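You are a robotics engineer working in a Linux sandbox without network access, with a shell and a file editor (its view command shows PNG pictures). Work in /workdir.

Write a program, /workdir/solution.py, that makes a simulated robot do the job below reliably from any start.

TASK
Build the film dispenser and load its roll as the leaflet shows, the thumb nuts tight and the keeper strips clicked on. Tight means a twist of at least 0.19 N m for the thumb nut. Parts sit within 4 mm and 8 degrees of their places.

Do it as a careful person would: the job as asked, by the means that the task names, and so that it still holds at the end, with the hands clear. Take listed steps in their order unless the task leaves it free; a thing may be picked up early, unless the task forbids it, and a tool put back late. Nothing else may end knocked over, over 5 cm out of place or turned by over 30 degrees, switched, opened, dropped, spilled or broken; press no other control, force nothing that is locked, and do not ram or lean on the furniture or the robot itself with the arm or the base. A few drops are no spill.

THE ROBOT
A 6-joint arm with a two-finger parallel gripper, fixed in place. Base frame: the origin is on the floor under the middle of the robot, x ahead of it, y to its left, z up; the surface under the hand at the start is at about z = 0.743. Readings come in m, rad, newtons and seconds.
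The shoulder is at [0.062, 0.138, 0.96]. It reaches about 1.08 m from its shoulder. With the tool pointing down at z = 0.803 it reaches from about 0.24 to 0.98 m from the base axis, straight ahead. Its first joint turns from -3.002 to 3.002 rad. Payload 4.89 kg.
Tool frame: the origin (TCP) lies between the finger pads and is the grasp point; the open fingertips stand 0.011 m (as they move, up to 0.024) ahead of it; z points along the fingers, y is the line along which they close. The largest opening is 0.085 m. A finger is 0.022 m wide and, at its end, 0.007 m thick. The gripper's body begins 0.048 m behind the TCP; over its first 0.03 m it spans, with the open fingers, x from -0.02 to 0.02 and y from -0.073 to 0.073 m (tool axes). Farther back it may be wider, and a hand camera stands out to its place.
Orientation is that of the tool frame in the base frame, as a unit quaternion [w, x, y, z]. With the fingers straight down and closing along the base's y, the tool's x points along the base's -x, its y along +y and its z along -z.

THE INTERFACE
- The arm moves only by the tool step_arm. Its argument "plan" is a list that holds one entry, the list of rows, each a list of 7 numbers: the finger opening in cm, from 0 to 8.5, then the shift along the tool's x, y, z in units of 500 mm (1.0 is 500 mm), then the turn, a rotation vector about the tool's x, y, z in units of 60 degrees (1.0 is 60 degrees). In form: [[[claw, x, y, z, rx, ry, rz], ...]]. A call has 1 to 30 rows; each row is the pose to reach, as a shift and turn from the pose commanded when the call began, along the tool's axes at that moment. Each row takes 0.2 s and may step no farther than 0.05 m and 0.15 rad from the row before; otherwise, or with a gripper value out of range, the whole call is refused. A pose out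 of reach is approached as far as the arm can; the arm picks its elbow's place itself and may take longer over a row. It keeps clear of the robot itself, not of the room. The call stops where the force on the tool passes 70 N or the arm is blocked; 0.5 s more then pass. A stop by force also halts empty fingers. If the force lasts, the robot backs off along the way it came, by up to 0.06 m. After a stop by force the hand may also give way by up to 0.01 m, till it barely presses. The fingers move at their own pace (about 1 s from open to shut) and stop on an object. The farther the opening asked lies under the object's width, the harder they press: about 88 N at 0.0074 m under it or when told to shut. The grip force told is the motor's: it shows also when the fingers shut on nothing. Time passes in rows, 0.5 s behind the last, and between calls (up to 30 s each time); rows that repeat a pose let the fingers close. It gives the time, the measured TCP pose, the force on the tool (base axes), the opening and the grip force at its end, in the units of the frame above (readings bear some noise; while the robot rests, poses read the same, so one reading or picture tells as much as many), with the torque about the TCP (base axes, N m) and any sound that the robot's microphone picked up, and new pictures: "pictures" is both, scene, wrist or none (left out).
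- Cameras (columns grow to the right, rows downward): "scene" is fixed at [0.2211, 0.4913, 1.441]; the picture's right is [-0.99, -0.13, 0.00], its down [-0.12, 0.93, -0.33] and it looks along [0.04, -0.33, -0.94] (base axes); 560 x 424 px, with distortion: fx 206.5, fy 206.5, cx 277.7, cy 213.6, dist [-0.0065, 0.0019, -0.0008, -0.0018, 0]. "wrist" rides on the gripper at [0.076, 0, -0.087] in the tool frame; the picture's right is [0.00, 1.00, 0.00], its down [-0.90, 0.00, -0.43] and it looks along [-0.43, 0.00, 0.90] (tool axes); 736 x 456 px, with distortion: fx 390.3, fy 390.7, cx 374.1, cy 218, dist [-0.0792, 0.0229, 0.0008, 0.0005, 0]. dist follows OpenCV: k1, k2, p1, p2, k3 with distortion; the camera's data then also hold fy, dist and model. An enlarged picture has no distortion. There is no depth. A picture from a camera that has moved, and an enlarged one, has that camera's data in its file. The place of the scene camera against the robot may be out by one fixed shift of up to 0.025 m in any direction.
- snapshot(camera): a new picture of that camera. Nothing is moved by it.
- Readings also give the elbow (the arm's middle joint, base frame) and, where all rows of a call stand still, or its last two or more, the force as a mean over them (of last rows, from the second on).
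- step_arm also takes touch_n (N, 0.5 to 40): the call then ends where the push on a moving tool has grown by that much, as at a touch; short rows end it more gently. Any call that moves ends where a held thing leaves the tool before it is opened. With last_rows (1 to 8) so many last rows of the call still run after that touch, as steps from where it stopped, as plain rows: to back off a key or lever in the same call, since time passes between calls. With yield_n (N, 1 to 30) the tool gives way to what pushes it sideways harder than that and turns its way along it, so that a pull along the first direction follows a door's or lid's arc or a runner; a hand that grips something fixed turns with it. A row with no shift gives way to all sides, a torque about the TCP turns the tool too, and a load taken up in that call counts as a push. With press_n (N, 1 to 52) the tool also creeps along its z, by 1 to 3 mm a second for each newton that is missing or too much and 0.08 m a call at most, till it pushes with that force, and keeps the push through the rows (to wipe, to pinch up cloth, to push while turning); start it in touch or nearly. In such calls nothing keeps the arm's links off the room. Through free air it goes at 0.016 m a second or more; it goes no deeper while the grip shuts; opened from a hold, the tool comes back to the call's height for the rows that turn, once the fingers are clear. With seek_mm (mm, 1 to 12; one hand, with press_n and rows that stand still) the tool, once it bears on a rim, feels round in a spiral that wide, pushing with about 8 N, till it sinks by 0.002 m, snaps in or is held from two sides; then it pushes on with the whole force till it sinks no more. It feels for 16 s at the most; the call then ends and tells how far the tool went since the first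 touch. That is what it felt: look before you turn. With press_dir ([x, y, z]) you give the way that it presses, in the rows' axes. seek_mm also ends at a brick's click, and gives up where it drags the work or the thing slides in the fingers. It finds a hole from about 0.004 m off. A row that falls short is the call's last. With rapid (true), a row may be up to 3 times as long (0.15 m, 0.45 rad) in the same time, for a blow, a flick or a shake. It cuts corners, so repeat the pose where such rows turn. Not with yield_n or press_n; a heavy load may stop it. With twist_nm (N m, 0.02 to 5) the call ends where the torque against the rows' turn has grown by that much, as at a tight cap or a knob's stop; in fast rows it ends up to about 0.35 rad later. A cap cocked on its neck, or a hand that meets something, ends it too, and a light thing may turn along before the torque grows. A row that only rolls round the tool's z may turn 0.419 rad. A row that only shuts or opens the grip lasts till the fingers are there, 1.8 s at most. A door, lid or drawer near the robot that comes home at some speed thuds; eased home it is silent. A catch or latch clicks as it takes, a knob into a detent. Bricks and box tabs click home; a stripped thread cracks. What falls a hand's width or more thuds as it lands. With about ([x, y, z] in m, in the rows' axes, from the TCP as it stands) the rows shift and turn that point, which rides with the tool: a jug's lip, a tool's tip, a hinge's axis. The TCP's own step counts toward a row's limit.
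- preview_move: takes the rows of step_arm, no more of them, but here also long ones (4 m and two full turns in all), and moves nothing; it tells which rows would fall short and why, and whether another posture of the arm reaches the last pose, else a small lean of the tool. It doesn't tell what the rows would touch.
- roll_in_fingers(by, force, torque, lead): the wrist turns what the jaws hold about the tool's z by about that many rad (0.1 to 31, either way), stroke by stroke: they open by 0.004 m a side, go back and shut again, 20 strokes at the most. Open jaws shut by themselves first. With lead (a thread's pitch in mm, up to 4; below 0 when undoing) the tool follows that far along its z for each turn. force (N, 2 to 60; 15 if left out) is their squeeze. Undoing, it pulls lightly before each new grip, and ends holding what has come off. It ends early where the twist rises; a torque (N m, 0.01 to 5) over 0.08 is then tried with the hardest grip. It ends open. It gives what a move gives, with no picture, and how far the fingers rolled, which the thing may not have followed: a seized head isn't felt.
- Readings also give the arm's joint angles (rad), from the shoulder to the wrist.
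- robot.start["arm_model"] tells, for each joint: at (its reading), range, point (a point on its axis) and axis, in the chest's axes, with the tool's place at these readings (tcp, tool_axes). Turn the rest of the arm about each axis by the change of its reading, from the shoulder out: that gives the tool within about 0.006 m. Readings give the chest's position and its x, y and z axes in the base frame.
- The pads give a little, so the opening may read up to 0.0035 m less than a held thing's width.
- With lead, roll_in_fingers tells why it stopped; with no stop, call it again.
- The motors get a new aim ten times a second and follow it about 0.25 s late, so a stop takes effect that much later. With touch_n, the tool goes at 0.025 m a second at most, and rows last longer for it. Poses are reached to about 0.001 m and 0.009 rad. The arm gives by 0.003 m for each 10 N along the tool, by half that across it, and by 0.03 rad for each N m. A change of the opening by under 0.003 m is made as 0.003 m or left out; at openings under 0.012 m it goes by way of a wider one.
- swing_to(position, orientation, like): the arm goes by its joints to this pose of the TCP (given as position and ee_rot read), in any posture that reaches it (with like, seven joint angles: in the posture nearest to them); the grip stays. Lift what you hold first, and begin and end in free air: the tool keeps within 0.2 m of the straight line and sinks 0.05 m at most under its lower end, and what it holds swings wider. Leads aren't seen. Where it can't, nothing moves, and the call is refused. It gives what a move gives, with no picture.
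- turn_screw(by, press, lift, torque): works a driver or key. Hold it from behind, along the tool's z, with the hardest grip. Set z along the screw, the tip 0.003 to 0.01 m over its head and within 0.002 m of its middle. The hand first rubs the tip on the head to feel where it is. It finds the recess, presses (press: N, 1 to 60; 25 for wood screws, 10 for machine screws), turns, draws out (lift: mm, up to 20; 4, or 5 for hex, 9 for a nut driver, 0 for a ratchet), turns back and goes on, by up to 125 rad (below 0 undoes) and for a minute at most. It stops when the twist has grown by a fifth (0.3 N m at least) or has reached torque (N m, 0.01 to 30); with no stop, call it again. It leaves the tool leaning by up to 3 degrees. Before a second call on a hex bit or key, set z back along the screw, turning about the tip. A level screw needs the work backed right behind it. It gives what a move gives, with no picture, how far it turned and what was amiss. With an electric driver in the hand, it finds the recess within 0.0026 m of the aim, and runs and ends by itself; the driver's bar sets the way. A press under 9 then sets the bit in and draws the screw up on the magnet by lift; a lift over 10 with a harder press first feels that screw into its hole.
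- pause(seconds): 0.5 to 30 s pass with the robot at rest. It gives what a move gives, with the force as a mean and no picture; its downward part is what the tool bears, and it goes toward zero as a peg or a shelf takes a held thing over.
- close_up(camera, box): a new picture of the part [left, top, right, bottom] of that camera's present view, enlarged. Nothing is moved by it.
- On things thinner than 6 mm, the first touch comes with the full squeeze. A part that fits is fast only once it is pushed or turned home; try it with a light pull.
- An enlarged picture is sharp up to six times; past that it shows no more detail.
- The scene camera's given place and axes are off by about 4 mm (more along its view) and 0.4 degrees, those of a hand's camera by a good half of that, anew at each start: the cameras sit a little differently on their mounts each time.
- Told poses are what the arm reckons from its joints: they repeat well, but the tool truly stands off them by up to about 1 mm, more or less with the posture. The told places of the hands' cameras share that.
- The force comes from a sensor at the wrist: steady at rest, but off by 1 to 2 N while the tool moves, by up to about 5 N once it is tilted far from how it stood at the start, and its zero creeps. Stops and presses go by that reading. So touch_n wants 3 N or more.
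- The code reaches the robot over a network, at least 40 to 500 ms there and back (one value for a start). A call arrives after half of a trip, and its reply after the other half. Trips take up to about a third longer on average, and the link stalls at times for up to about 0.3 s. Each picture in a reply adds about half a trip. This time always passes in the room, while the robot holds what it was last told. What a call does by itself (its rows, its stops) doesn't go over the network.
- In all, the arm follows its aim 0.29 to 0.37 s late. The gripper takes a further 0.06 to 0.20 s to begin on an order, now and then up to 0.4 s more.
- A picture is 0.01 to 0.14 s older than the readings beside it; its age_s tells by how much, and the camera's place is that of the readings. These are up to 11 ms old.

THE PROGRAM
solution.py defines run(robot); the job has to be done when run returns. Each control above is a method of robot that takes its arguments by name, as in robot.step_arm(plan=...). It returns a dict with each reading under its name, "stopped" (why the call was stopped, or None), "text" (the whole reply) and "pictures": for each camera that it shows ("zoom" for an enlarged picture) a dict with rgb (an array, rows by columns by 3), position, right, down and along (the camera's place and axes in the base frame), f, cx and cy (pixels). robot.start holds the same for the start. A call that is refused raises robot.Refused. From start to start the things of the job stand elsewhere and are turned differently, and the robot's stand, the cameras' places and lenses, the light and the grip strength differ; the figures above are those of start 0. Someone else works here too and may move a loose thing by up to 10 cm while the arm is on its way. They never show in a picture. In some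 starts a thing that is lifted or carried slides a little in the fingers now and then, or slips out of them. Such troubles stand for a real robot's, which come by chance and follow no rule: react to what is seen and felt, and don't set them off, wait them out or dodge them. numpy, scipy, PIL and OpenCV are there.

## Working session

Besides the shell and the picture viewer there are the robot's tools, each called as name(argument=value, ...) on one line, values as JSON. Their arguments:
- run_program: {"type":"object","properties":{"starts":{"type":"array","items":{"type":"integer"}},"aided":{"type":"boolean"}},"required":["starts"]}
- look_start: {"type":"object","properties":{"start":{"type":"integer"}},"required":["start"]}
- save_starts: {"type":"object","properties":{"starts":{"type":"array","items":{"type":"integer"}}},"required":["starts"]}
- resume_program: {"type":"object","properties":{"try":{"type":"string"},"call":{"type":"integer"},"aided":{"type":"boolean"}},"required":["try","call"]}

Start 0 reads:
clock: 0.0
position: [0.5355, 0.1267, 1.0796]
ee_rot: [0.0, 0.0, 1.0, 0.0]
force: [0.0, 0.0, 0.0]
moment: [0.0, 0.0, 0.0]
width: 0.0851
gripper_force: 0.1
joint angles: [-0.016, -0.031, 0.0, 1.765, 1.733, 1.571, -0.016]
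elbow: [0.0469, 0.0072, 1.3852]
chest position: [-0.0001, 0.0001, 0.96]
chest axes: [[1.0, 0.0, 0.0], [0.0, 1.0, 0.0], [0.0, 0.0, 1.0]]
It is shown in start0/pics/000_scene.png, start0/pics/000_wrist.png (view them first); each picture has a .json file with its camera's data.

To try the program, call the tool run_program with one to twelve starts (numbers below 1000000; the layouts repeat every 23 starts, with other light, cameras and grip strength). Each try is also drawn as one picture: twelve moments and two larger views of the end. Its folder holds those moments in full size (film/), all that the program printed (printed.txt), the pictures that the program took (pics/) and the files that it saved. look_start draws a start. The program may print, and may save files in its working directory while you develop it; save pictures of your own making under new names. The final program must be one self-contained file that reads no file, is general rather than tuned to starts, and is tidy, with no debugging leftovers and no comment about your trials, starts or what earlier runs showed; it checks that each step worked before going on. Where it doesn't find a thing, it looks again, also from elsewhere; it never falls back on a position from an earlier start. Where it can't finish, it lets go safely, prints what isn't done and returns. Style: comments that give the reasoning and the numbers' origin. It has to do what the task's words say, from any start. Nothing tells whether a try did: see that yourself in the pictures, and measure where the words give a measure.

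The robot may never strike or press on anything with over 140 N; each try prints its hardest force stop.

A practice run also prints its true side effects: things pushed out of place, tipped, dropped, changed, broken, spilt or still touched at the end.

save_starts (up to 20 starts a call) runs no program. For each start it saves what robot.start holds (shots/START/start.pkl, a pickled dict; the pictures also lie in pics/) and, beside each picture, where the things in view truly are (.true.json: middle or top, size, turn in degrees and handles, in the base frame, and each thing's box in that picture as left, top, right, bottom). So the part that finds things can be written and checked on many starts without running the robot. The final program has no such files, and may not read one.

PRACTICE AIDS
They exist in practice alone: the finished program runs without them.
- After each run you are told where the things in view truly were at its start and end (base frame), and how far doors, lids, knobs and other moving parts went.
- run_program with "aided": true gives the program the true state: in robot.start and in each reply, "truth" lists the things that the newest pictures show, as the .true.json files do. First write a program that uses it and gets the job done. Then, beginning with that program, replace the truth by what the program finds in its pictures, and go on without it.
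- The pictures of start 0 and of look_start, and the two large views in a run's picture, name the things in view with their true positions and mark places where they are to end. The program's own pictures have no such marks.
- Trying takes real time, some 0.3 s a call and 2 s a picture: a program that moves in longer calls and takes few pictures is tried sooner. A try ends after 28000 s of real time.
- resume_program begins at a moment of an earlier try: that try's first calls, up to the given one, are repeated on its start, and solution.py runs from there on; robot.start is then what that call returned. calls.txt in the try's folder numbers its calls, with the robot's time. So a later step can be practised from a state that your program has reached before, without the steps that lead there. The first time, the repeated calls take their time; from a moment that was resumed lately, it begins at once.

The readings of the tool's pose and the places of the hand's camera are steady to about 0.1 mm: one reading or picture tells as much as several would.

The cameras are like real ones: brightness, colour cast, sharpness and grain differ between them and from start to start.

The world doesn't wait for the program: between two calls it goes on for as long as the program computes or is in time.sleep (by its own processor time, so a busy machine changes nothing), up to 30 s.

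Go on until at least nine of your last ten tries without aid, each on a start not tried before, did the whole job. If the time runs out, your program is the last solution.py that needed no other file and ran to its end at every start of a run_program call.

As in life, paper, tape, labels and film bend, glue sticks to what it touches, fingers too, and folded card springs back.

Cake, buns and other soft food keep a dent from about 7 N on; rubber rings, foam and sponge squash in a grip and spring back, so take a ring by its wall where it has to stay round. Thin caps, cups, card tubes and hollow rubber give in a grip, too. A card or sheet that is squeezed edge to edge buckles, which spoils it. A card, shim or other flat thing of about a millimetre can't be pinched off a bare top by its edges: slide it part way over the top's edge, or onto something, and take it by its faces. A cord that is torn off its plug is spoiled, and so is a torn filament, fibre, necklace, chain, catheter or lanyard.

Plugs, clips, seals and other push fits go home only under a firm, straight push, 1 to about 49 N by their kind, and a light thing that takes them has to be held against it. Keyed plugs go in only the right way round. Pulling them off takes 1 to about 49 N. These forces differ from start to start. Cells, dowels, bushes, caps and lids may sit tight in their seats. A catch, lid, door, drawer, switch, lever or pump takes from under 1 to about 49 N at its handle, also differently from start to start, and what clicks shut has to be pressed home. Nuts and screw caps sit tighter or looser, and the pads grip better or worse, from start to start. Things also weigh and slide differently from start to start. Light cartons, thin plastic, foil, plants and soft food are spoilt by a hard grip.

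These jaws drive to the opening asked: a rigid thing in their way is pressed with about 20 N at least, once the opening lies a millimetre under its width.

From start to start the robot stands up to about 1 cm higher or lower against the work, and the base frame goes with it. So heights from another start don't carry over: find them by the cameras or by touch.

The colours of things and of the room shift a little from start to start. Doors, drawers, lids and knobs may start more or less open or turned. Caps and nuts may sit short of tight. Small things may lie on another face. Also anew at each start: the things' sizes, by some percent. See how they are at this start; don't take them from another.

```bash
cd /workdir; ls -laR . | head -50; cat start0/pics/*.json; nproc; free -g
```

```text
.:
total 16
drwxr-xr-x  4 agent agent 4096 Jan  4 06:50 .
drwxr-xr-x 22 root  root  4096 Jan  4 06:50 ..
drwxr-xr-x  2 agent agent 4096 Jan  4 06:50 pics
drwxr-xr-x  3 agent agent 4096 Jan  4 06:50 start0

./pics:
total 8
drwxr-xr-x 2 agent agent 4096 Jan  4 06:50 .
drwxr-xr-x 4 agent agent 4096 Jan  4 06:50 ..

./start0:
total 12
drwxr-xr-x 3 agent agent 4096 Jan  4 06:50 .
drwxr-xr-x 4 agent agent 4096 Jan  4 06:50 ..
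drwxr-xr-x 2 agent agent 4096 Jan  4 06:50 pics

./start0/pics:
total 804
drwxr-xr-x 2 agent agent   4096 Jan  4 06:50 .
drwxr-xr-x 3 agent agent   4096 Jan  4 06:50 ..
-rw-r--r-- 1 agent agent    276 Jan  1  1970 000_scene.json
-rw-r--r-- 1 agent agent 348896 Jan  1  1970 000_scene.png
-rw-r--r-- 1 agent agent    272 Jan  1  1970 000_wrist.json
-rw-r--r-- 1 agent agent 450873 Jan  1  1970 000_wrist.png
{"position": [0.2211, 0.4913, 1.441], "right": [-0.9918, -0.128, 0.0], "down": [-0.1206, 0.9345, -0.3349], "along": [0.0429, -0.3322, -0.9422], "f": 206.5, "cx": 277.7, "cy": 213.6, "fy": 206.5, "dist": [-0.0065, 0.0019, -0.0008, -0.0018, 0], "model": "radial", "age_s": 0.05}{"position": [0.4584, 0.126, 1.1661], "right": [-0.0013, 1.0, 0.0004], "down": [0.9027, 0.0011, 0.4303], "along": [0.4303, 0.0009, -0.9027], "f": 390.3, "cx": 374.1, "cy": 218.0, "fy": 390.7, "dist": [-0.0792, 0.0229, 0.0008, 0.0005, 0], "model": "radial", "age_s": 0.039}2
               total        used        free      shared  buff/cache   available
Mem:               3           0           3           0           0           3
Swap:              0           0           0
```

View /workdir/start0/pics/000_scene.png

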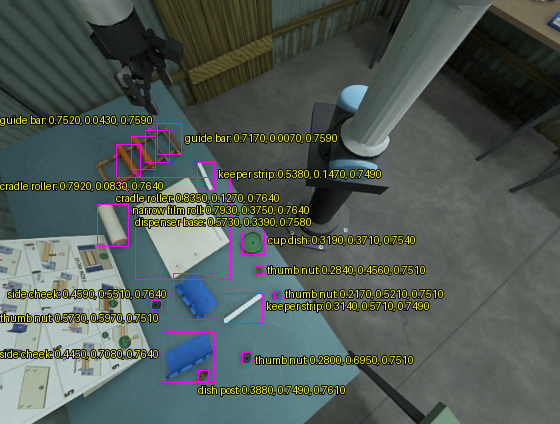

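View /workdir/start0/pics/000_wrist.png

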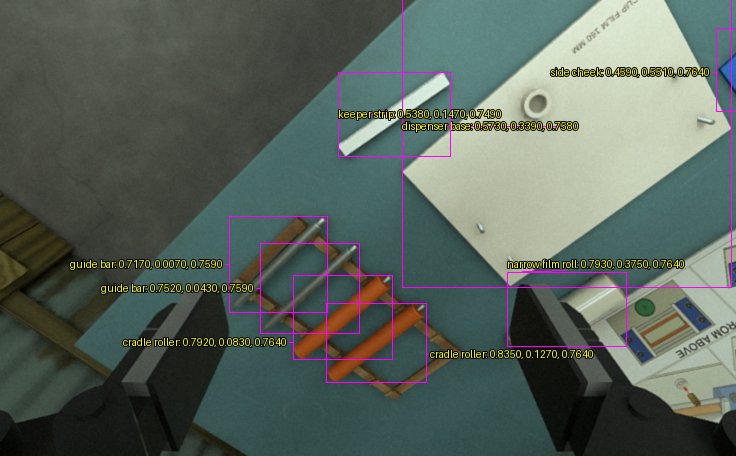

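save_starts(starts=[0,1,2,3,4,5,6,7,8,9,10,11,12,13,14,15,16,17,18,19])

```text
shots/0: start.pkl, pics/000_scene.true.json, pics/000_wrist.true.json
shots/1: start.pkl, pics/000_scene.true.json, pics/000_wrist.true.json
shots/2: start.pkl, pics/000_scene.true.json, pics/000_wrist.true.json
shots/3: start.pkl, pics/000_scene.true.json, pics/000_wrist.true.json
shots/4: start.pkl, pics/000_scene.true.json, pics/000_wrist.true.json
shots/5: start.pkl, pics/000_scene.true.json, pics/000_wrist.true.json
shots/6: start.pkl, pics/000_scene.true.json, pics/000_wrist.true.json
shots/7: start.pkl, pics/000_scene.true.json, pics/000_wrist.true.json
shots/8: start.pkl, pics/000_scene.true.json, pics/000_wrist.true.json
shots/9: start.pkl, pics/000_scene.true.json, pics/000_wrist.true.json
shots/10: start.pkl, pics/000_scene.true.json, pics/000_wrist.true.json
shots/11: start.pkl, pics/000_scene.true.json, pics/000_wrist.true.json
shots/12: start.pkl, pics/000_scene.true.json, pics/000_wrist.true.json
shots/13: start.pkl, pics/000_scene.true.json, pics/000_wrist.true.json
shots/14: start.pkl, pics/000_scene.true.json, pics/000_wrist.true.json
shots/15: start.pkl, pics/000_scene.true.json, pics/000_wrist.true.json
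shots/16: start.pkl, pics/000_scene.true.json, pics/000_wrist.true.json
shots/17: start.pkl, pics/000_scene.true.json, pics/000_wrist.true.json
shots/18: start.pkl, pics/000_scene.true.json, pics/000_wrist.true.json
shots/19: start.pkl, pics/000_scene.true.json, pics/000_wrist.true.json
```

```bash
cd /workdir; ls; python3 -c "import cv2, numpy, scipy, PIL, sys; print(cv2.__version__, numpy.__version__, scipy.__version__, PIL.__version__, sys.version)"; pip list 2>/dev/null | head -80; which gcc g++ clang
```

```text
pics
shots
start0
4.12.0 2.3.5 1.16.1 12.3.0 3.13.15 (main, Aug  5 2026, 12:25:43) [GCC 15.3.0]which: no gcc in (/usr/local/sbin:/usr/local/bin:/usr/sbin:/usr/bin:/sbin:/bin)
which: no g++ in (/usr/local/sbin:/usr/local/bin:/usr/sbin:/usr/bin:/sbin:/bin)
which: no clang in (/usr/local/sbin:/usr/local/bin:/usr/sbin:/usr/bin:/sbin:/bin)
```

```bash
cd /workdir; ls shots/0 shots/0/pics; cat shots/0/pics/000_scene.true.json; echo; python3 -c "
import pickle
d=pickle.load(open('shots/0/start.pkl','rb'))
for k,v in d.items():
    if k!='pictures': print(k, v)
for k,v in d['pictures'].items():
    print(k,{a:(b if a!='rgb' else b.shape) for a,b in v.items()})
"
```

```text
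shots/0:
pics
start.pkl

shots/0/pics:
000_scene.json
000_scene.png
000_scene.true.json
000_wrist.json
000_wrist.png
000_wrist.true.json
{"time_s": 0.0, "things": [{"name": "dispenser base", "centre": [0.573, 0.339, 0.758], "size": [0.299, 0.207, 0.03], "yaw": -47.0, "tilt": 0, "foot_top_z": [0.743, 0.773], "box": [135, 177, 230, 279]}, {"name": "side cheek", "centre": [0.459, 0.551, 0.764], "size": [0.06, 0.123, 0.043], "yaw": -130.0, "tilt": 0, "foot_top_z": [0.743, 0.786], "box": [173, 273, 219, 319]}, {"name": "side cheek", "centre": [0.445, 0.708, 0.764], "size": [0.06, 0.123, 0.043], "yaw": -57.0, "tilt": 0, "foot_top_z": [0.743, 0.786], "box": [163, 332, 214, 382]}, {"name": "cradle roller", "centre": [0.792, 0.083, 0.764], "size": [0.181, 0.022, 0.022], "yaw": -45.0, "tilt": 0, "foot_top_z": [0.753, 0.775], "box": [131, 136, 155, 169]}, {"name": "guide bar", "centre": [0.717, 0.007, 0.759], "size": [0.181, 0.012, 0.012], "yaw": -45.0, "tilt": 0, "foot_top_z": [0.753, 0.765], "box": [157, 123, 181, 154]}, {"name": "cradle roller", "centre": [0.835, 0.127, 0.764], "size": [0.181, 0.022, 0.022], "yaw": -45.0, "tilt": 0, "foot_top_z": [0.753, 0.775], "box": [116, 144, 140, 177]}, {"name": "guide bar", "centre": [0.752, 0.043, 0.759], "size": [0.181, 0.012, 0.012], "yaw": -45.0, "tilt": 0, "foot_top_z": [0.753, 0.765], "box": [145, 130, 169, 162]}, {"name": "narrow film roll", "centre": [0.793, 0.375, 0.764], "size": [0.151, 0.042, 0.042], "yaw": -48.0, "tilt": 0, "foot_top_z": [0.743, 0.785], "box": [97, 204, 128, 246]}, {"name": "dish post", "centre": [0.388, 0.749, 0.761], "size": [0.017, 0.017, 0.036], "yaw": 160.0, "tilt": 0, "foot_top_z": [0.743, 0.778], "box": [198, 370, 208, 381]}, {"name": "cup dish", "centre": [0.319, 0.371, 0.754], "size": [0.071, 0.071, 0.022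], "yaw": -36.0, "tilt": 0, "foot_top_z": [0.743, 0.765], "box": [242, 231, 264, 254]}, {"name": "thumb nut", "centre": [0.28, 0.695, 0.751], "size": [0.024, 0.024, 0.017], "yaw": -57.0, "tilt": 0, "foot_top_z": [0.743, 0.76], "box": [242, 352, 251, 363]}, {"name": "thumb nut", "centre": [0.284, 0.456, 0.751], "size": [0.024, 0.024, 0.017], "yaw": 172.0, "tilt": 0, "foot_top_z": [0.743, 0.76], "box": [255, 266, 263, 274]}, {"name": "thumb nut", "centre": [0.573, 0.597, 0.751], "size": [0.024, 0.024, 0.017], "yaw": 11.0, "tilt": 0, "foot_top_z": [0.743, 0.76], "box": [151, 300, 161, 309]}, {"name": "thumb nut", "centre": [0.217, 0.521, 0.751], "size": [0.024, 0.024, 0.017], "yaw": 29.0, "tilt": 0, "foot_top_z": [0.743, 0.76], "box": [274, 291, 281, 299]}, {"name": "keeper strip", "centre": [0.314, 0.571, 0.749], "size": [0.013, 0.13, 0.012], "yaw": 132.0, "tilt": 0, "foot_top_z": [0.743, 0.755], "box": [223, 293, 262, 323]}, {"name": "keeper strip", "centre": [0.538, 0.147, 0.749], "size": [0.013, 0.13, 0.012], "yaw": 35.0, "tilt": 0, "foot_top_z": [0.743, 0.755], "box": [197, 162, 214, 191]}]}
stopped None
text clock: 0.0
position: [0.5355, 0.1267, 1.0796]
ee_rot: [0.0, 0.0, 1.0, 0.0]
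force: [0.0, 0.0, 0.0]
moment: [0.0, 0.0, 0.0]
width: 0.0851
gripper_force: 0.1
joint angles: [-0.016, -0.031, 0.0, 1.765, 1.733, 1.571, -0.016]
elbow: [0.0469, 0.0072, 1.3852]
chest position: [-0.0001, 0.0001, 0.96]
chest axes: [[1.0, 0.0, 0.0], [0.0, 1.0, 0.0], [0.0, 0.0, 1.0]]
clock 0.0
position [0.5355, 0.1267, 1.0796]
ee_rot [0.0, 0.0, 1.0, 0.0]
force [0.0, 0.0, 0.0]
moment [0.0, 0.0, 0.0]
width 0.0851
gripper_force 0.1
joint angles [-0.016, -0.031, 0.0, 1.765, 1.733, 1.571, -0.016]
elbow [0.0469, 0.0072, 1.3852]
chest position [-0.0001, 0.0001, 0.96]
chest axes [[1.0, 0.0, 0.0], [0.0, 1.0, 0.0], [0.0, 0.0, 1.0]]
arm_model {'at': [-0.01571, -0.03176, 0.0, 1.76418, 1.73276, 1.57097, -0.01571], 'range': [[-2.96706, 2.96706], [-1.65806, 1.95477], [0.0, 0.0], [0.03491, 2.86234], [-1.15192, 4.76475], [-2.96706, 2.96706], [-3.05433, 3.05433]], 'point': [[0.06, 0.0, 0.0], [0.0622, 0.138, 0.0], [0.0622, 0.138, 0.0], [0.0466, 0.0072, 0.4248], [0.4335, 0.0011, 0.3617], [0.4355, 0.1281, 0.3617], [0.5355, 0.1265, 0.2617]], 'axis': [[0.0, 0.0, 1.0], [0.0157, 0.9999, 0.0], [0.0, 0.0, 0.0], [0.0157, 0.9999, 0.0], [-0.0157, -0.9999, 0.0], [-0.9999, 0.0157, -0.0003], [0.0003, -0.0002, -1.0]], 'slides': [False, False, False, False, False, False, False], 'tcp': [0.5355, 0.1265, 0.1197], 'tool_axes': [[-1.0, 0.0, -0.0003], [0.0, 1.0, -0.0002], [0.0003, -0.0002, -1.0]]}
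scene {'position': array([0.2211, 0.4913, 1.441 ]), 'right': array([-0.9918, -0.128 ,  0.    ]), 'down': array([-0.1206,  0.9345, -0.3349]), 'along': array([ 0.0429, -0.3322, -0.9422]), 'f': 206.5, 'cx': 277.7, 'cy': 213.6, 'fy': 206.5, 'dist': array([-0.0065,  0.0019, -0.0008, -0.0018,  0.    ]), 'model': 'radial', 'age_s': 0.05, 'rgb': (424, 560, 3)}
wrist {'position': array([0.4584, 0.126 , 1.1661]), 'right': array([-1.3e-03,  1.0e+00,  4.0e-04]), 'down': array([0.9027, 0.0011, 0.4303]), 'along': array([ 4.303e-01,  9.000e-04, -9.027e-01]), 'f': 390.3, 'cx': 374.1, 'cy': 218.0, 'fy': 390.7, 'dist': array([-0.0792,  0.0229,  0.0008,  0.0005,  0.    ]), 'model': 'radial', 'age_s': 0.039, 'rgb': (456, 736, 3)}
```

save_starts(starts=[20,21,22])

```text
shots/20: start.pkl, pics/000_scene.true.json, pics/000_wrist.true.json
shots/21: start.pkl, pics/000_scene.true.json, pics/000_wrist.true.json
shots/22: start.pkl, pics/000_scene.true.json, pics/000_wrist.true.json
```

look_start(start=0)

```text
clock: 0.0
position: [0.5355, 0.1267, 1.0796]
ee_rot: [0.0, 0.0, 1.0, 0.0]
force: [0.0, 0.0, 0.0]
moment: [0.0, 0.0, 0.0]
width: 0.0851
gripper_force: 0.1
joint angles: [-0.016, -0.031, 0.0, 1.765, 1.733, 1.571, -0.016]
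elbow: [0.0469, 0.0072, 1.3852]
chest position: [-0.0001, 0.0001, 0.96]
chest axes: [[1.0, 0.0, 0.0], [0.0, 1.0, 0.0], [0.0, 0.0, 1.0]]
pictures: runs/003_start0/pics/000_scene.png, runs/003_start0/pics/000_wrist.png
```

```bash
cd /workdir; cat > solution.py <<'EOF'
import numpy as np, pickle, time
from PIL import Image
def run(robot):
    boxes={'leaf':[0,230,170,424],'leafa':[0,235,80,315],'leafb':[60,230,140,310],'leafc':[0,300,80,380],'leafd':[70,290,160,380],'leafe':[0,350,100,424],'cheeks':[150,265,250,390],'base':[130,170,270,290]}
    for k,b in boxes.items():
        t=time.time()
        r=robot.close_up(camera='scene',box=b)
        z=r['pictures']['zoom']
        print(k,time.time()-t,{a:(v if a!='rgb' else v.shape) for a,v in z.items()}, r['text'])
EOF
python3 - <<'EOF'
from PIL import Image
import numpy as np
for part in range(2):
    W=Image.new('RGB',(560*4,424*3))
    for i in range(12):
        s=part*12+i
        if s>22: break
        W.paste(Image.open(f'/workdir/shots/{s}/pics/000_scene.png'),((i%4)*560,(i//4)*424))
    W.save(f'/workdir/pics/all{part}.png')
EOF
```

```text
(no output)
```

run_program(starts=[0], aided=true)

```text
start 0: the program ran to its end; ended at 4 s after 8 calls; force stops 0; side effects: none; picture: runs/004_start0/film.png
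truly, at the start (base frame, m): dispenser base middle [0.573, 0.339, 0.758], turned -47.0 degrees; side cheek middle [0.459, 0.551, 0.764], turned -130.0 degrees; side cheek middle [0.445, 0.708, 0.764], turned -57.0 degrees; cradle roller middle [0.792, 0.083, 0.764], turned -45.0 degrees; guide bar middle [0.717, 0.007, 0.759], turned -45.0 degrees; cradle roller middle [0.835, 0.127, 0.764], turned -45.0 degrees; guide bar middle [0.752, 0.043, 0.759], turned -45.0 degrees; narrow film roll middle [0.793, 0.375, 0.764], turned -48.0 degrees; dish post middle [0.388, 0.749, 0.761], turned 160.0 degrees; cup dish middle [0.319, 0.371, 0.754], turned -36.0 degrees; thumb nut middle [0.28, 0.695, 0.751], turned -57.0 degrees; thumb nut middle [0.284, 0.456, 0.751], turned 172.0 degrees; thumb nut middle [0.573, 0.597, 0.751], turned 11.0 degrees; thumb nut middle [0.217, 0.521, 0.751], turned 29.0 degrees; keeper strip middle [0.314, 0.571, 0.749], turned 132.0 degrees; keeper strip middle [0.538, 0.147, 0.749], turned 35.0 degrees
truly, at the end (base frame, m): dispenser base middle [0.573, 0.339, 0.758], turned -47.0 degrees; side cheek middle [0.459, 0.551, 0.764], turned -130.0 degrees; side cheek middle [0.445, 0.708, 0.764], turned -57.0 degrees; cradle roller middle [0.792, 0.083, 0.764], turned -45.0 degrees; guide bar middle [0.717, 0.007, 0.759], turned -45.0 degrees; cradle roller middle [0.835, 0.127, 0.764], turned -45.0 degrees; guide bar middle [0.752, 0.043, 0.759], turned -45.0 degrees; narrow film roll middle [0.793, 0.375, 0.764], turned -48.0 degrees; dish post middle [0.388, 0.749, 0.761], turned 160.0 degrees; cup dish middle [0.319, 0.371, 0.754], turned -36.0 degrees; thumb nut middle [0.28, 0.695, 0.751], turned -57.0 degrees; thumb nut middle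 [0.284, 0.456, 0.751], turned 172.0 degrees; thumb nut middle [0.573, 0.597, 0.751], turned 11.0 degrees; thumb nut middle [0.217, 0.521, 0.751], turned 29.0 degrees; keeper strip middle [0.314, 0.571, 0.749], turned 132.0 degrees; keeper strip middle [0.538, 0.147, 0.749], turned 35.0 degrees
0.1206,  0.9345, -0.3349]), 'along': array([ 0.0429, -0.3322, -0.9422]), 'f': 444.2, 'cx': 621.3, 'cy': -35.4, 'age_s': 0.049, 'rgb': (420, 560, 3)} 2.15 times; it has an f, cx and cy of its own
leafa 0.4473857879638672 {'position': array([0.2211, 0.4913, 1.441 ]), 'right': array([-0.9918, -0.128 ,  0.    ]), 'down': array([-0.1206,  0.9345, -0.3349]), 'along': array([ 0.0429, -0.3322, -0.9422]), 'f': 1080.5, 'cx': 1511.6, 'cy': -113.1, 'age_s': 0.088, 'rgb': (420, 560, 3)} 5.23 times; it has an f, cx and cy of its own
leafb 0.40334415435791016 {'position': array([0.2211, 0.4913, 1.441 ]), 'right': array([-0.9918, -0.128 ,  0.    ]), 'down': array([-0.1206,  0.9345, -0.3349]), 'along': array([ 0.0429, -0.3322, -0.9422]), 'f': 1079.4, 'cx': 1208.3, 'cy': -86.3, 'age_s': 0.089, 'rgb': (420, 560, 3)} 5.23 times; it has an f, cx and cy of its own
leafc 0.39671993255615234 {'position': array([0.2211, 0.4913, 1.441 ]), 'right': array([-0.9918, -0.128 ,  0.    ]), 'down': array([-0.1206,  0.9345, -0.3349]), 'along': array([ 0.0429, -0.3322, -0.9422]), 'f': 1078.3, 'cx': 1508.5, 'cy': -453.1, 'age_s': 0.053, 'rgb': (420, 560, 3)} 5.22 times; it has an f, cx and cy of its own
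leafd 0.4143550395965576 {'position': array([0.2211, 0.4913, 1.441 ]), 'right': array([-0.9918, -0.128 ,  0.    ]), 'down': array([-0.1206,  0.9345, -0.3349]), 'along': array([ 0.0429, -0.3322, -0.9422]), 'f': 957.2, 'cx': 1034.1, 'cy': -355.0, 'age_s': 0.067, 'rgb': (420, 560, 3)} 4.64 times; it has an f, cx and cy of its own
leafe 0.38283777236938477 {'position': array([0.2211, 0.4913, 1.441 ]), 'right': array([-0.9918, -0.128 ,  0.    ]), 'down': array([-0.1206,  0.9345, -0.3349]), 'along': array([ 0.0429, -0.3322, -0.9422]), 'f': 1162.5, 'cx': 1560.7, 'cy': -771.3, 'age_s': 0.079, 'rgb': (420, 560, 3)} 5.63 times; it has an f, cx and cy of its own
cheeks 0.40236663818359375 {'position': array([0.2211, 0.4913, 1.441 ]), 'right': array([-0.9918, -0.128 ,  0.    ]), 'down': array([-0.1206,  0.9345, -0.3349]), 'along': array([ 0.0429, -0.3322, -0.9422]), 'f': 688.9, 'cx': 539.1, 'cy': -171.8, 'age_s': 0.1, 'rgb': (420, 560, 3)} 3.34 times; it has an f, cx and cy of its own
base 0.3892381191253662 {'position': array([0.2211, 0.4913, 1.441 ]), 'right': array([-0.9918, -0.128 ,  0.    ]), 'down': array([-0.1206,  0.9345, -0.3349]), 'along': array([ 0.0429, -0.3322, -0.9422]), 'f': 721.3, 'cx': 551.1, 'cy': 152.1, 'age_s': 0.101, 'rgb': (420, 560, 3)} 3.49 times; it has an f, cx and cy of its own
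```

View /workdir/pics/all0.png

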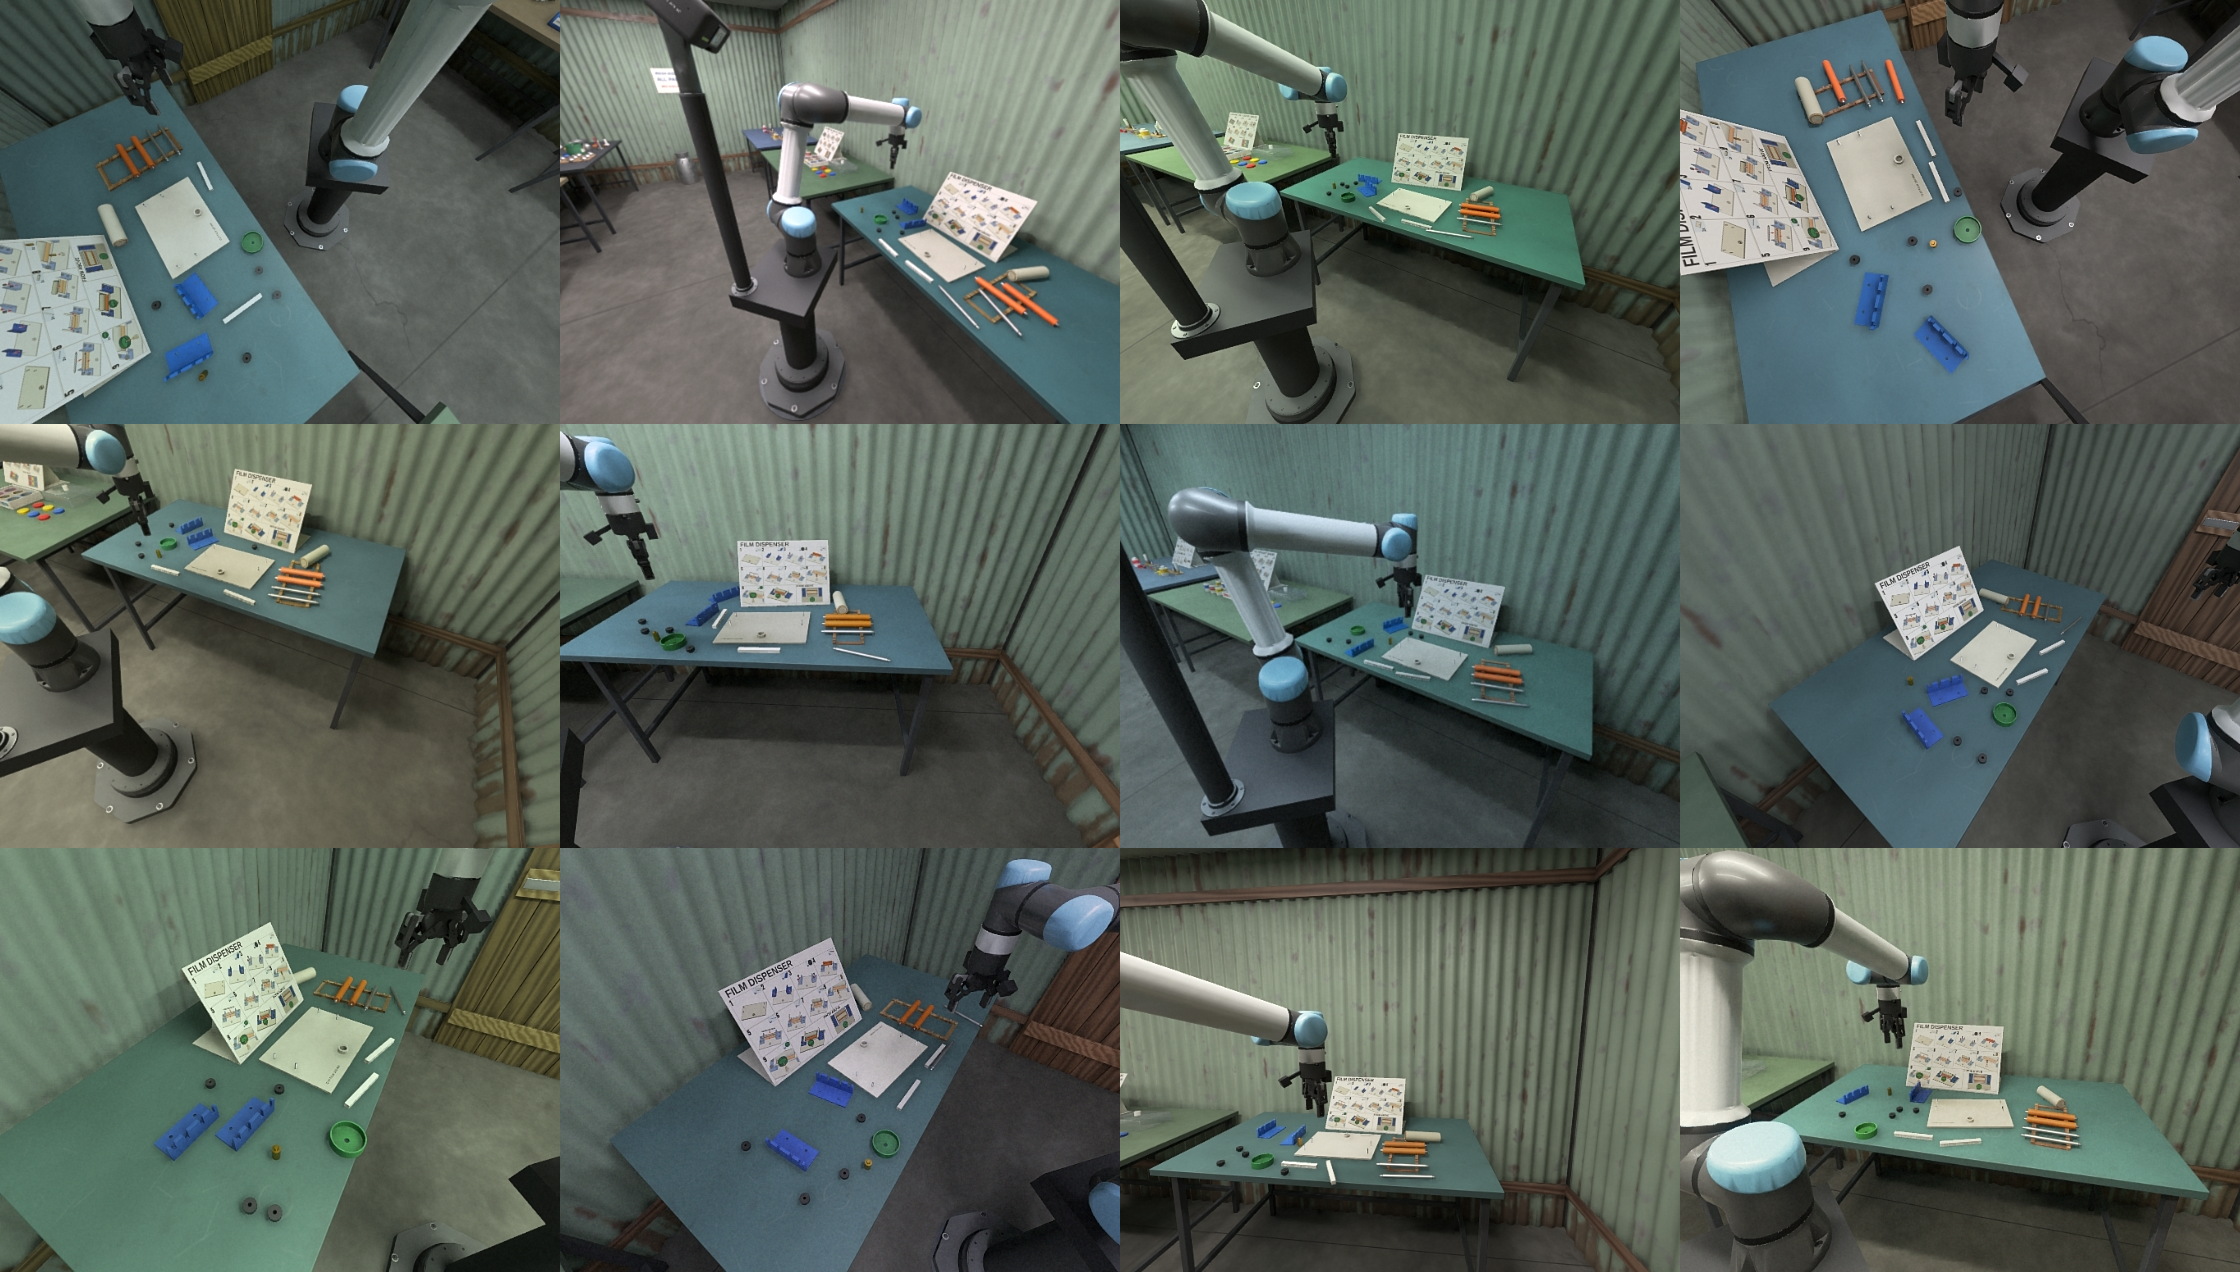

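View /workdir/pics/all1.png

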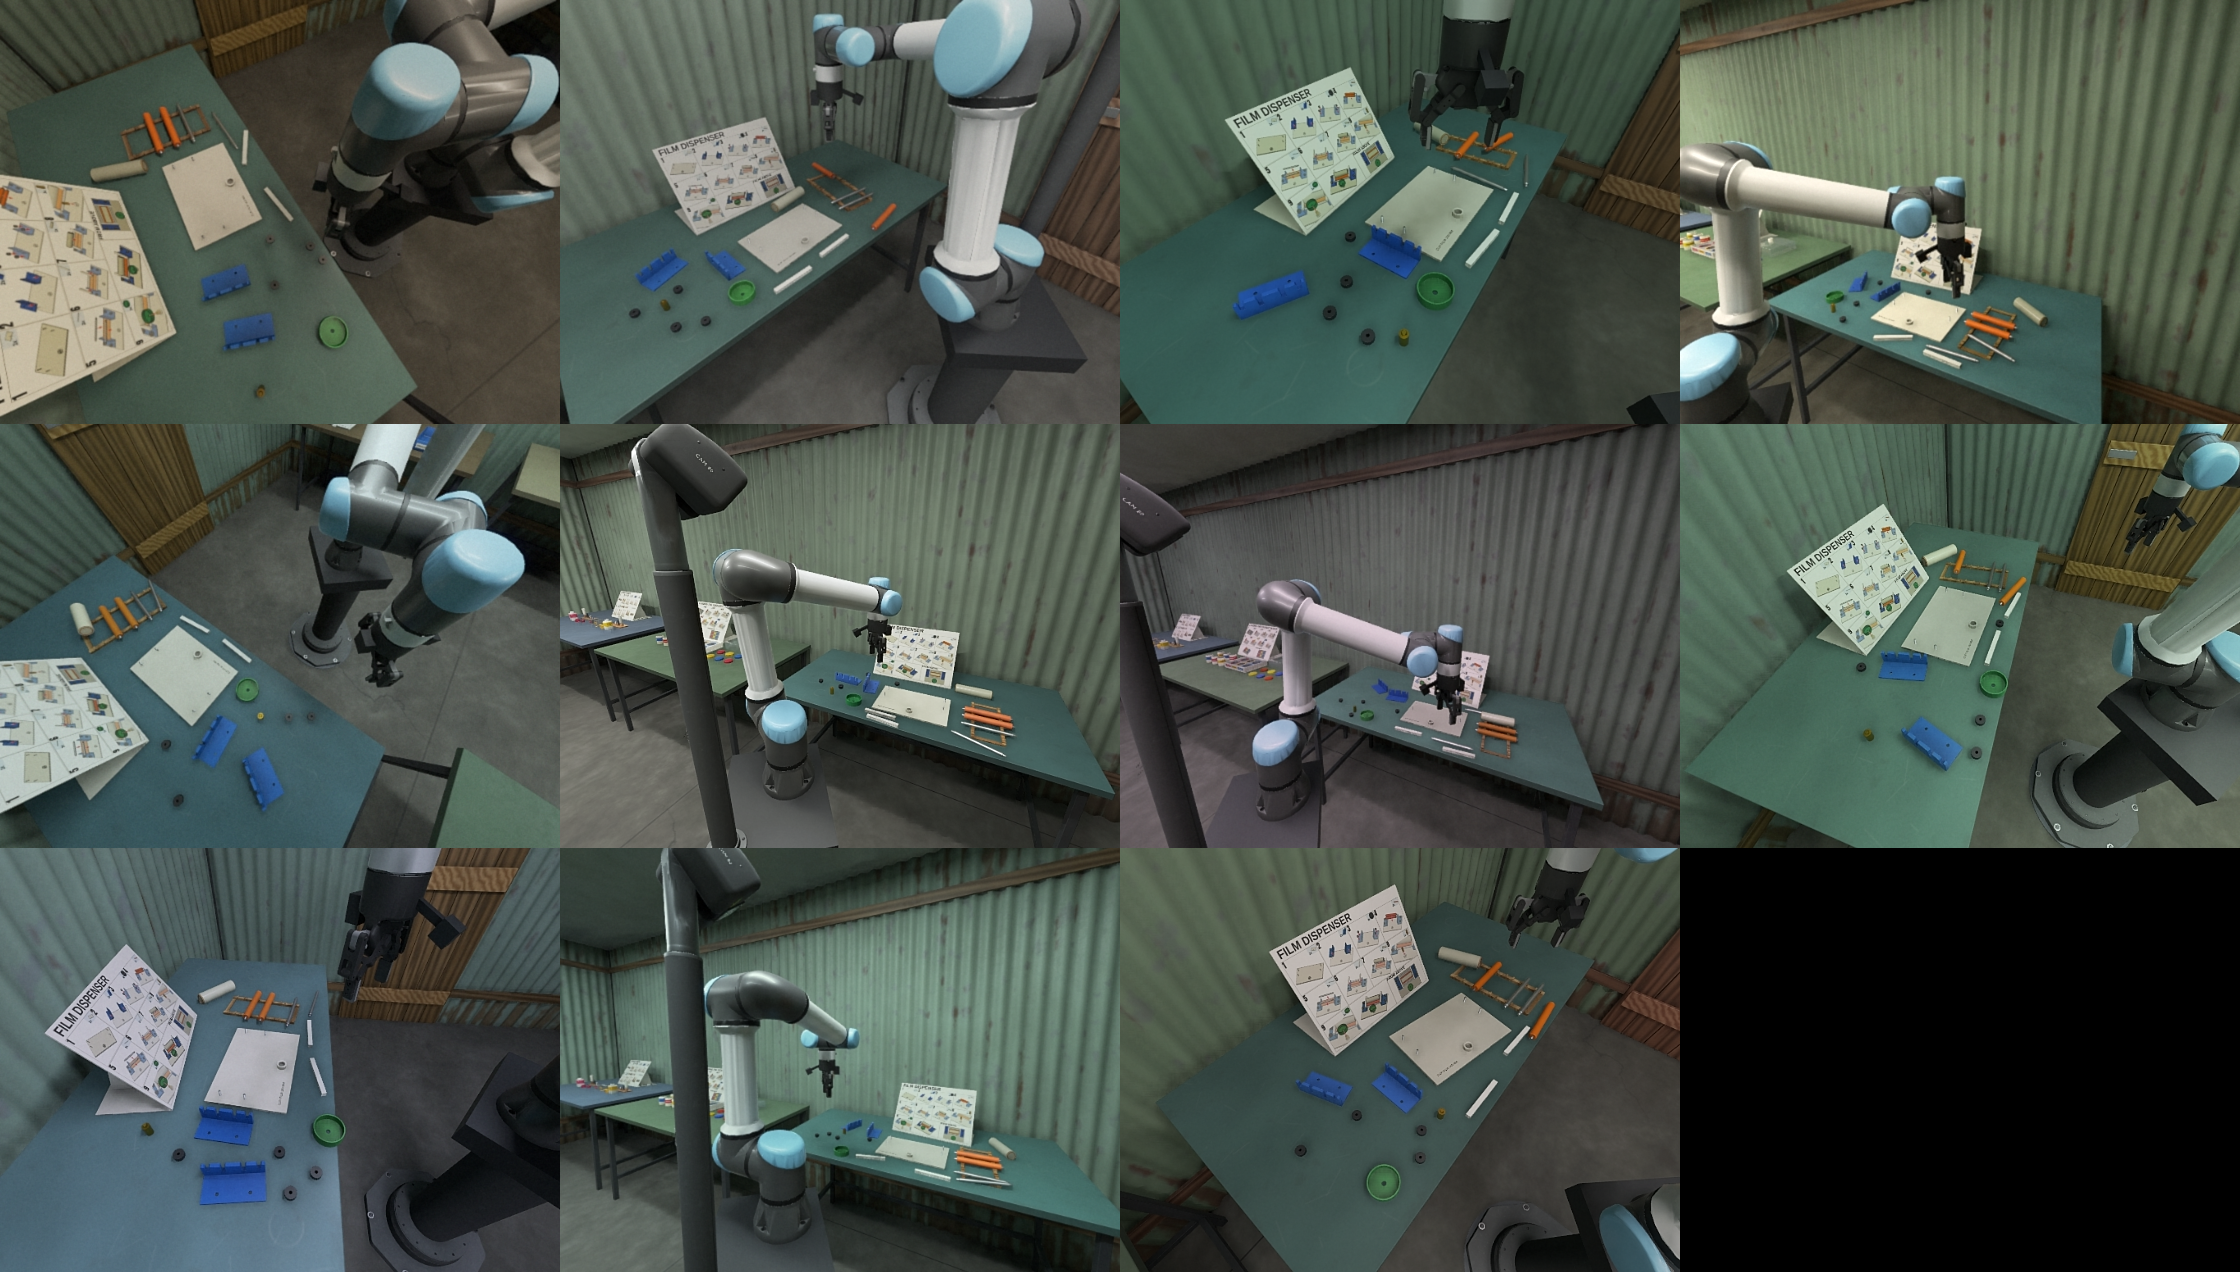

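```bash
cd /workdir; cat > dump.py <<'EOF'
import json,pickle,numpy as np
for s in range(23):
    d=pickle.load(open(f'shots/{s}/start.pkl','rb'))
    t=json.load(open(f'shots/{s}/pics/000_scene.true.json'))['things']
    b=[x for x in t if x['name']=='dispenser base'][0]
    names={}
    for x in t: names.setdefault(x['name'],[]).append(x)
    print(s,'tcp',d['position'],d['ee_rot'],'base',b['centre'],b['yaw'],len(t), 'wf',d['pictures']['wrist']['f'],d['pictures']['wrist']['rgb'].shape[:2],'sf',d['pictures']['scene']['f'])
    print('   ',' '.join(f"{k.split()[0][:4]}{k.split()[-1][:4]}:{[round(v*1000) for v in l[0]['size']]}"+(str([x['tilt'] for x in l]) if any(x['tilt'] for x in l) else '') for k,l in names.items()).replace(', ',','))
EOF
python3 dump.py
```

```text
0 tcp [0.5355, 0.1267, 1.0796] [0.0, 0.0, 1.0, 0.0] base [0.573, 0.339, 0.758] -47.0 16 wf 390.3 (456, 736) sf 206.5
    dispbase:[299,207,30] sidechee:[60,123,43] cradroll:[181,22,22] guidbar:[181,12,12] narrroll:[151,42,42] dishpost:[17,17,36] cupdish:[71,71,22] thumnut:[24,24,17] keepstri:[13,130,12]
1 tcp [0.3254, 0.5427, 1.0723] [0.0, -0.001, 1.0, 0.0] base [0.599, 0.331, 0.748] -48.0 15 wf 390.3 (456, 736) sf 231.1
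    dispbase:[322,223,32] sidechee:[64,133,46] cradroll:[195,24,24][0,9] guidbar:[195,13,13][0,1] narrroll:[163,45,45][2] cupdish:[76,76,24] thumnut:[26,26,18] keepstri:[14,140,13]
2 tcp [0.2919, 0.3543, 1.0039] [0.001, -0.001, 1.0, 0.0] base [0.635, 0.281, 0.758] -51.0 16 wf 390.3 (456, 736) sf 234.3
    dispbase:[302,209,30] sidechee:[60,125,43] cradroll:[183,22,22] guidbar:[183,12,12][23,0] narrroll:[153,42,42][3] dishpost:[17,17,36] cupdish:[72,72,23] thumnut:[25,25,17] keepstri:[13,131,12]
3 tcp [0.3765, 0.3233, 1.0203] [0.0, 0.0, 1.0, 0.0] base [0.606, 0.461, 0.759] -36.0 16 wf 390.3 (456, 736) sf 241.8
    dispbase:[321,223,32] sidechee:[64,133,46] cradroll:[195,24,24] guidbar:[195,13,13] narrroll:[163,45,45] dishpost:[18,18,38] cupdish:[76,76,24] thumnut:[26,26,18] keepstri:[14,140,13]
4 tcp [0.3621, 0.3117, 1.0155] [0.0, 0.0, 1.0, 0.0] base [0.633, 0.393, 0.759] -49.0 16 wf 390.3 (456, 736) sf 271.9
    dispbase:[324,225,32] sidechee:[65,134,47] cradroll:[197,24,24] guidbar:[197,13,13] narrroll:[164,45,45][3] dishpost:[18,18,39] cupdish:[77,77,24] thumnut:[26,26,18] keepstri:[14,141,13]
5 tcp [0.4014, 0.4031, 1.0178] [0.0, 0.0, 1.0, 0.0] base [0.704, 0.384, 0.748] -35.0 16 wf 390.3 (456, 736) sf 254.9
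    dispbase:[334,232,33] sidechee:[67,138,48] cradroll:[203,25,25] guidbar:[203,13,13] narrroll:[169,47,47][135] dishpost:[19,19,40] cupdish:[79,79,25] thumnut:[27,27,19] keepstri:[15,145,14]
6 tcp [0.435, 0.2186, 1.0728] [0.001, -0.001, 1.0, 0.0] base [0.585, 0.418, 0.75] -45.0 16 wf 390.3 (456, 736) sf 271.0
    dispbase:[341,236,34] sidechee:[68,140,49] cradroll:[206,25,25] guidbar:[206,14,14] narrroll:[172,47,47] dishpost:[19,19,40] cupdish:[81,81,26] thumnut:[28,28,19] keepstri:[15,148,14]
7 tcp [0.5501, -0.2687, 1.0217] [0.0, 0.0, 1.0, 0.0] base [0.72, 0.344, 0.758] -51.0 16 wf 390.3 (456, 736) sf 253.0
    dispbase:[301,209,30] sidechee:[60,124,43] cradroll:[183,22,22] guidbar:[183,12,12] narrroll:[153,42,42][2] dishpost:[17,17,36] cupdish:[72,72,23] thumnut:[24,24,17] keepstri:[13,131,12]
8 tcp [0.5207, 0.2086, 1.0376] [-0.001, -0.001, 1.0, 0.001] base [0.634, 0.362, 0.759] -47.0 16 wf 390.3 (456, 736) sf 267.7
    dispbase:[323,224,32] sidechee:[65,133,46] cradroll:[196,24,24] guidbar:[196,13,13][68,0] narrroll:[164,45,45] dishpost:[18,18,38] cupdish:[77,77,24] thumnut:[26,26,18] keepstri:[14,140,13]
9 tcp [0.5285, 0.1873, 1.0248] [0.001, 0.001, 1.0, 0.0] base [0.666, 0.344, 0.753] 123.0 16 wf 390.3 (456, 736) sf 269.6
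    dispbase:[306,212,31] sidechee:[61,126,44] cradroll:[186,23,23] guidbar:[186,12,12][45,0] narrroll:[155,43,43] dishpost:[17,17,36] cupdish:[73,73,23] thumnut:[25,25,17] keepstri:[13,133,12]
10 tcp [0.5024, 0.2221, 1.0464] [0.001, 0.001, 1.0, -0.001] base [0.731, 0.51, 0.761] 134.0 16 wf 390.3 (456, 736) sf 237.2
    dispbase:[345,239,35] sidechee:[69,142,50] cradroll:[209,25,25] guidbar:[209,14,14] narrroll:[175,48,48][5] dishpost:[19,19,41] cupdish:[82,82,26] thumnut:[28,28,19] keepstri:[15,150,14]
11 tcp [0.4879, 0.4193, 1.018] [0.001, -0.002, 1.0, 0.0] base [0.698, 0.249, 0.752] -39.0 16 wf 390.3 (456, 736) sf 282.8
    dispbase:[301,209,30] sidechee:[60,124,43] cradroll:[182,22,22] guidbar:[182,12,12] narrroll:[152,42,42][14] dishpost:[17,17,36] cupdish:[71,71,23] thumnut:[24,24,17] keepstri:[13,131,12]
12 tcp [0.3434, 0.286, 0.9849] [0.0, 0.0, 1.0, 0.0] base [0.683, 0.222, 0.756] -49.0 16 wf 390.3 (456, 736) sf 243.5
    dispbase:[298,207,30] sidechee:[60,123,43] cradroll:[181,22,22] guidbar:[181,12,12] narrroll:[151,42,42] dishpost:[17,17,35] cupdish:[71,71,22] thumnut:[24,24,17] keepstri:[13,130,12]
13 tcp [0.4749, -0.3925, 1.0863] [0.0, 0.0, 1.0, 0.0] base [0.61, -0.298, 0.761] -128.0 16 wf 390.3 (456, 736) sf 300.3
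    dispbase:[299,208,30] sidechee:[60,123,43] cradroll:[181,22,22][3,0] guidbar:[181,12,12] narrroll:[152,42,42] dishpost:[17,17,36] cupdish:[71,71,22] thumnut:[24,24,17] keepstri:[13,130,12]
14 tcp [0.4431, 0.3686, 1.0576] [-0.001, 0.001, 1.0, 0.0] base [0.668, 0.339, 0.747] -40.0 16 wf 390.3 (456, 736) sf 292.6
    dispbase:[321,223,32] sidechee:[64,132,46] cradroll:[195,24,24][6,0] guidbar:[195,13,13] narrroll:[163,45,45][2] dishpost:[18,18,38] cupdish:[76,76,24] thumnut:[26,26,18] keepstri:[14,139,13]
15 tcp [0.6059, 0.06, 1.0544] [0.0, 0.0, 1.0, 0.0] base [0.574, 0.412, 0.755] -44.0 16 wf 390.3 (456, 736) sf 288.5
    dispbase:[321,223,32] sidechee:[64,132,46] cradroll:[195,24,24] guidbar:[195,13,13][0,1] narrroll:[162,45,45] dishpost:[18,18,38] cupdish:[76,76,24] thumnut:[26,26,18] keepstri:[14,139,13]
16 tcp [0.1811, 0.5056, 0.9782] [0.0, 0.0, 1.0, 0.0] base [0.699, 0.414, 0.749] -42.0 16 wf 390.3 (456, 736) sf 199.8
    dispbase:[308,213,31] sidechee:[62,127,44] cradroll:[187,23,23] guidbar:[187,12,12] narrroll:[156,43,43][17] dishpost:[17,17,37] cupdish:[73,73,23] thumnut:[25,25,17] keepstri:[13,134,12]
17 tcp [0.4225, 0.2817, 1.0477] [-0.001, 0.0, 1.0, 0.0] base [0.648, 0.358, 0.757] -38.0 15 wf 390.3 (456, 736) sf 262.1
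    dispbase:[327,227,33] sidechee:[65,135,47] cradroll:[198,24,24] guidbar:[198,13,13][180,0] narrroll:[166,46,46] dishpost:[18,18,39] cupdish:[78,78,25] thumnut:[27,27,18] keepstri:[14,142,13]
18 tcp [0.582, -0.0147, 1.0092] [0.001, 0.0, 1.0, 0.0] base [0.717, 0.339, 0.759] -42.0 12 wf 390.3 (456, 736) sf 232.9
    dispbase:[302,210,30] sidechee:[60,125,43] cradroll:[183,22,22] guidbar:[183,12,12] narrroll:[153,42,42] dishpost:[17,17,36] cupdish:[72,72,23] keepstri:[13,131,12]
19 tcp [0.4164, -0.1898, 1.0173] [0.0, 0.001, 1.0, -0.001] base [0.665, 0.316, 0.751] -50.0 16 wf 390.3 (456, 736) sf 265.9
    dispbase:[344,239,34] sidechee:[69,142,49] cradroll:[208,25,25][0,89] guidbar:[208,14,14] narrroll:[174,48,48] dishpost:[19,19,41] cupdish:[82,82,26] thumnut:[28,28,19] keepstri:[15,149,14]
20 tcp [0.4119, 0.2689, 1.0854] [0.001, 0.0, 1.0, 0.001] base [0.65, 0.324, 0.763] -53.0 16 wf 390.3 (456, 736) sf 250.3
    dispbase:[308,214,31] sidechee:[62,127,44] cradroll:[187,23,23] guidbar:[187,12,12] narrroll:[156,43,43] dishpost:[17,17,37] cupdish:[73,73,23] thumnut:[25,25,17] keepstri:[13,134,13]
21 tcp [0.2569, 0.4452, 1.036] [0.0, -0.001, 1.0, 0.0] base [0.668, 0.401, 0.751] -42.0 16 wf 390.3 (456, 736) sf 245.6
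    dispbase:[305,212,31] sidechee:[61,126,44] cradroll:[185,22,22] guidbar:[185,12,12][0,5] narrroll:[154,43,43] dishpost:[17,17,36] cupdish:[72,72,23] thumnut:[25,25,17] keepstri:[13,133,12]
22 tcp [0.6043, 0.1829, 1.0639] [0.0, 0.0, 1.0, 0.0] base [0.62, 0.316, 0.753] -55.0 16 wf 390.3 (456, 736) sf 289.0
    dispbase:[314,218,31] sidechee:[63,129,45] cradroll:[190,23,23] guidbar:[190,13,13] narrroll:[159,44,44][16] dishpost:[18,18,37] cupdish:[74,74,24] thumnut:[25,25,18] keepstri:[14,136,13]
```

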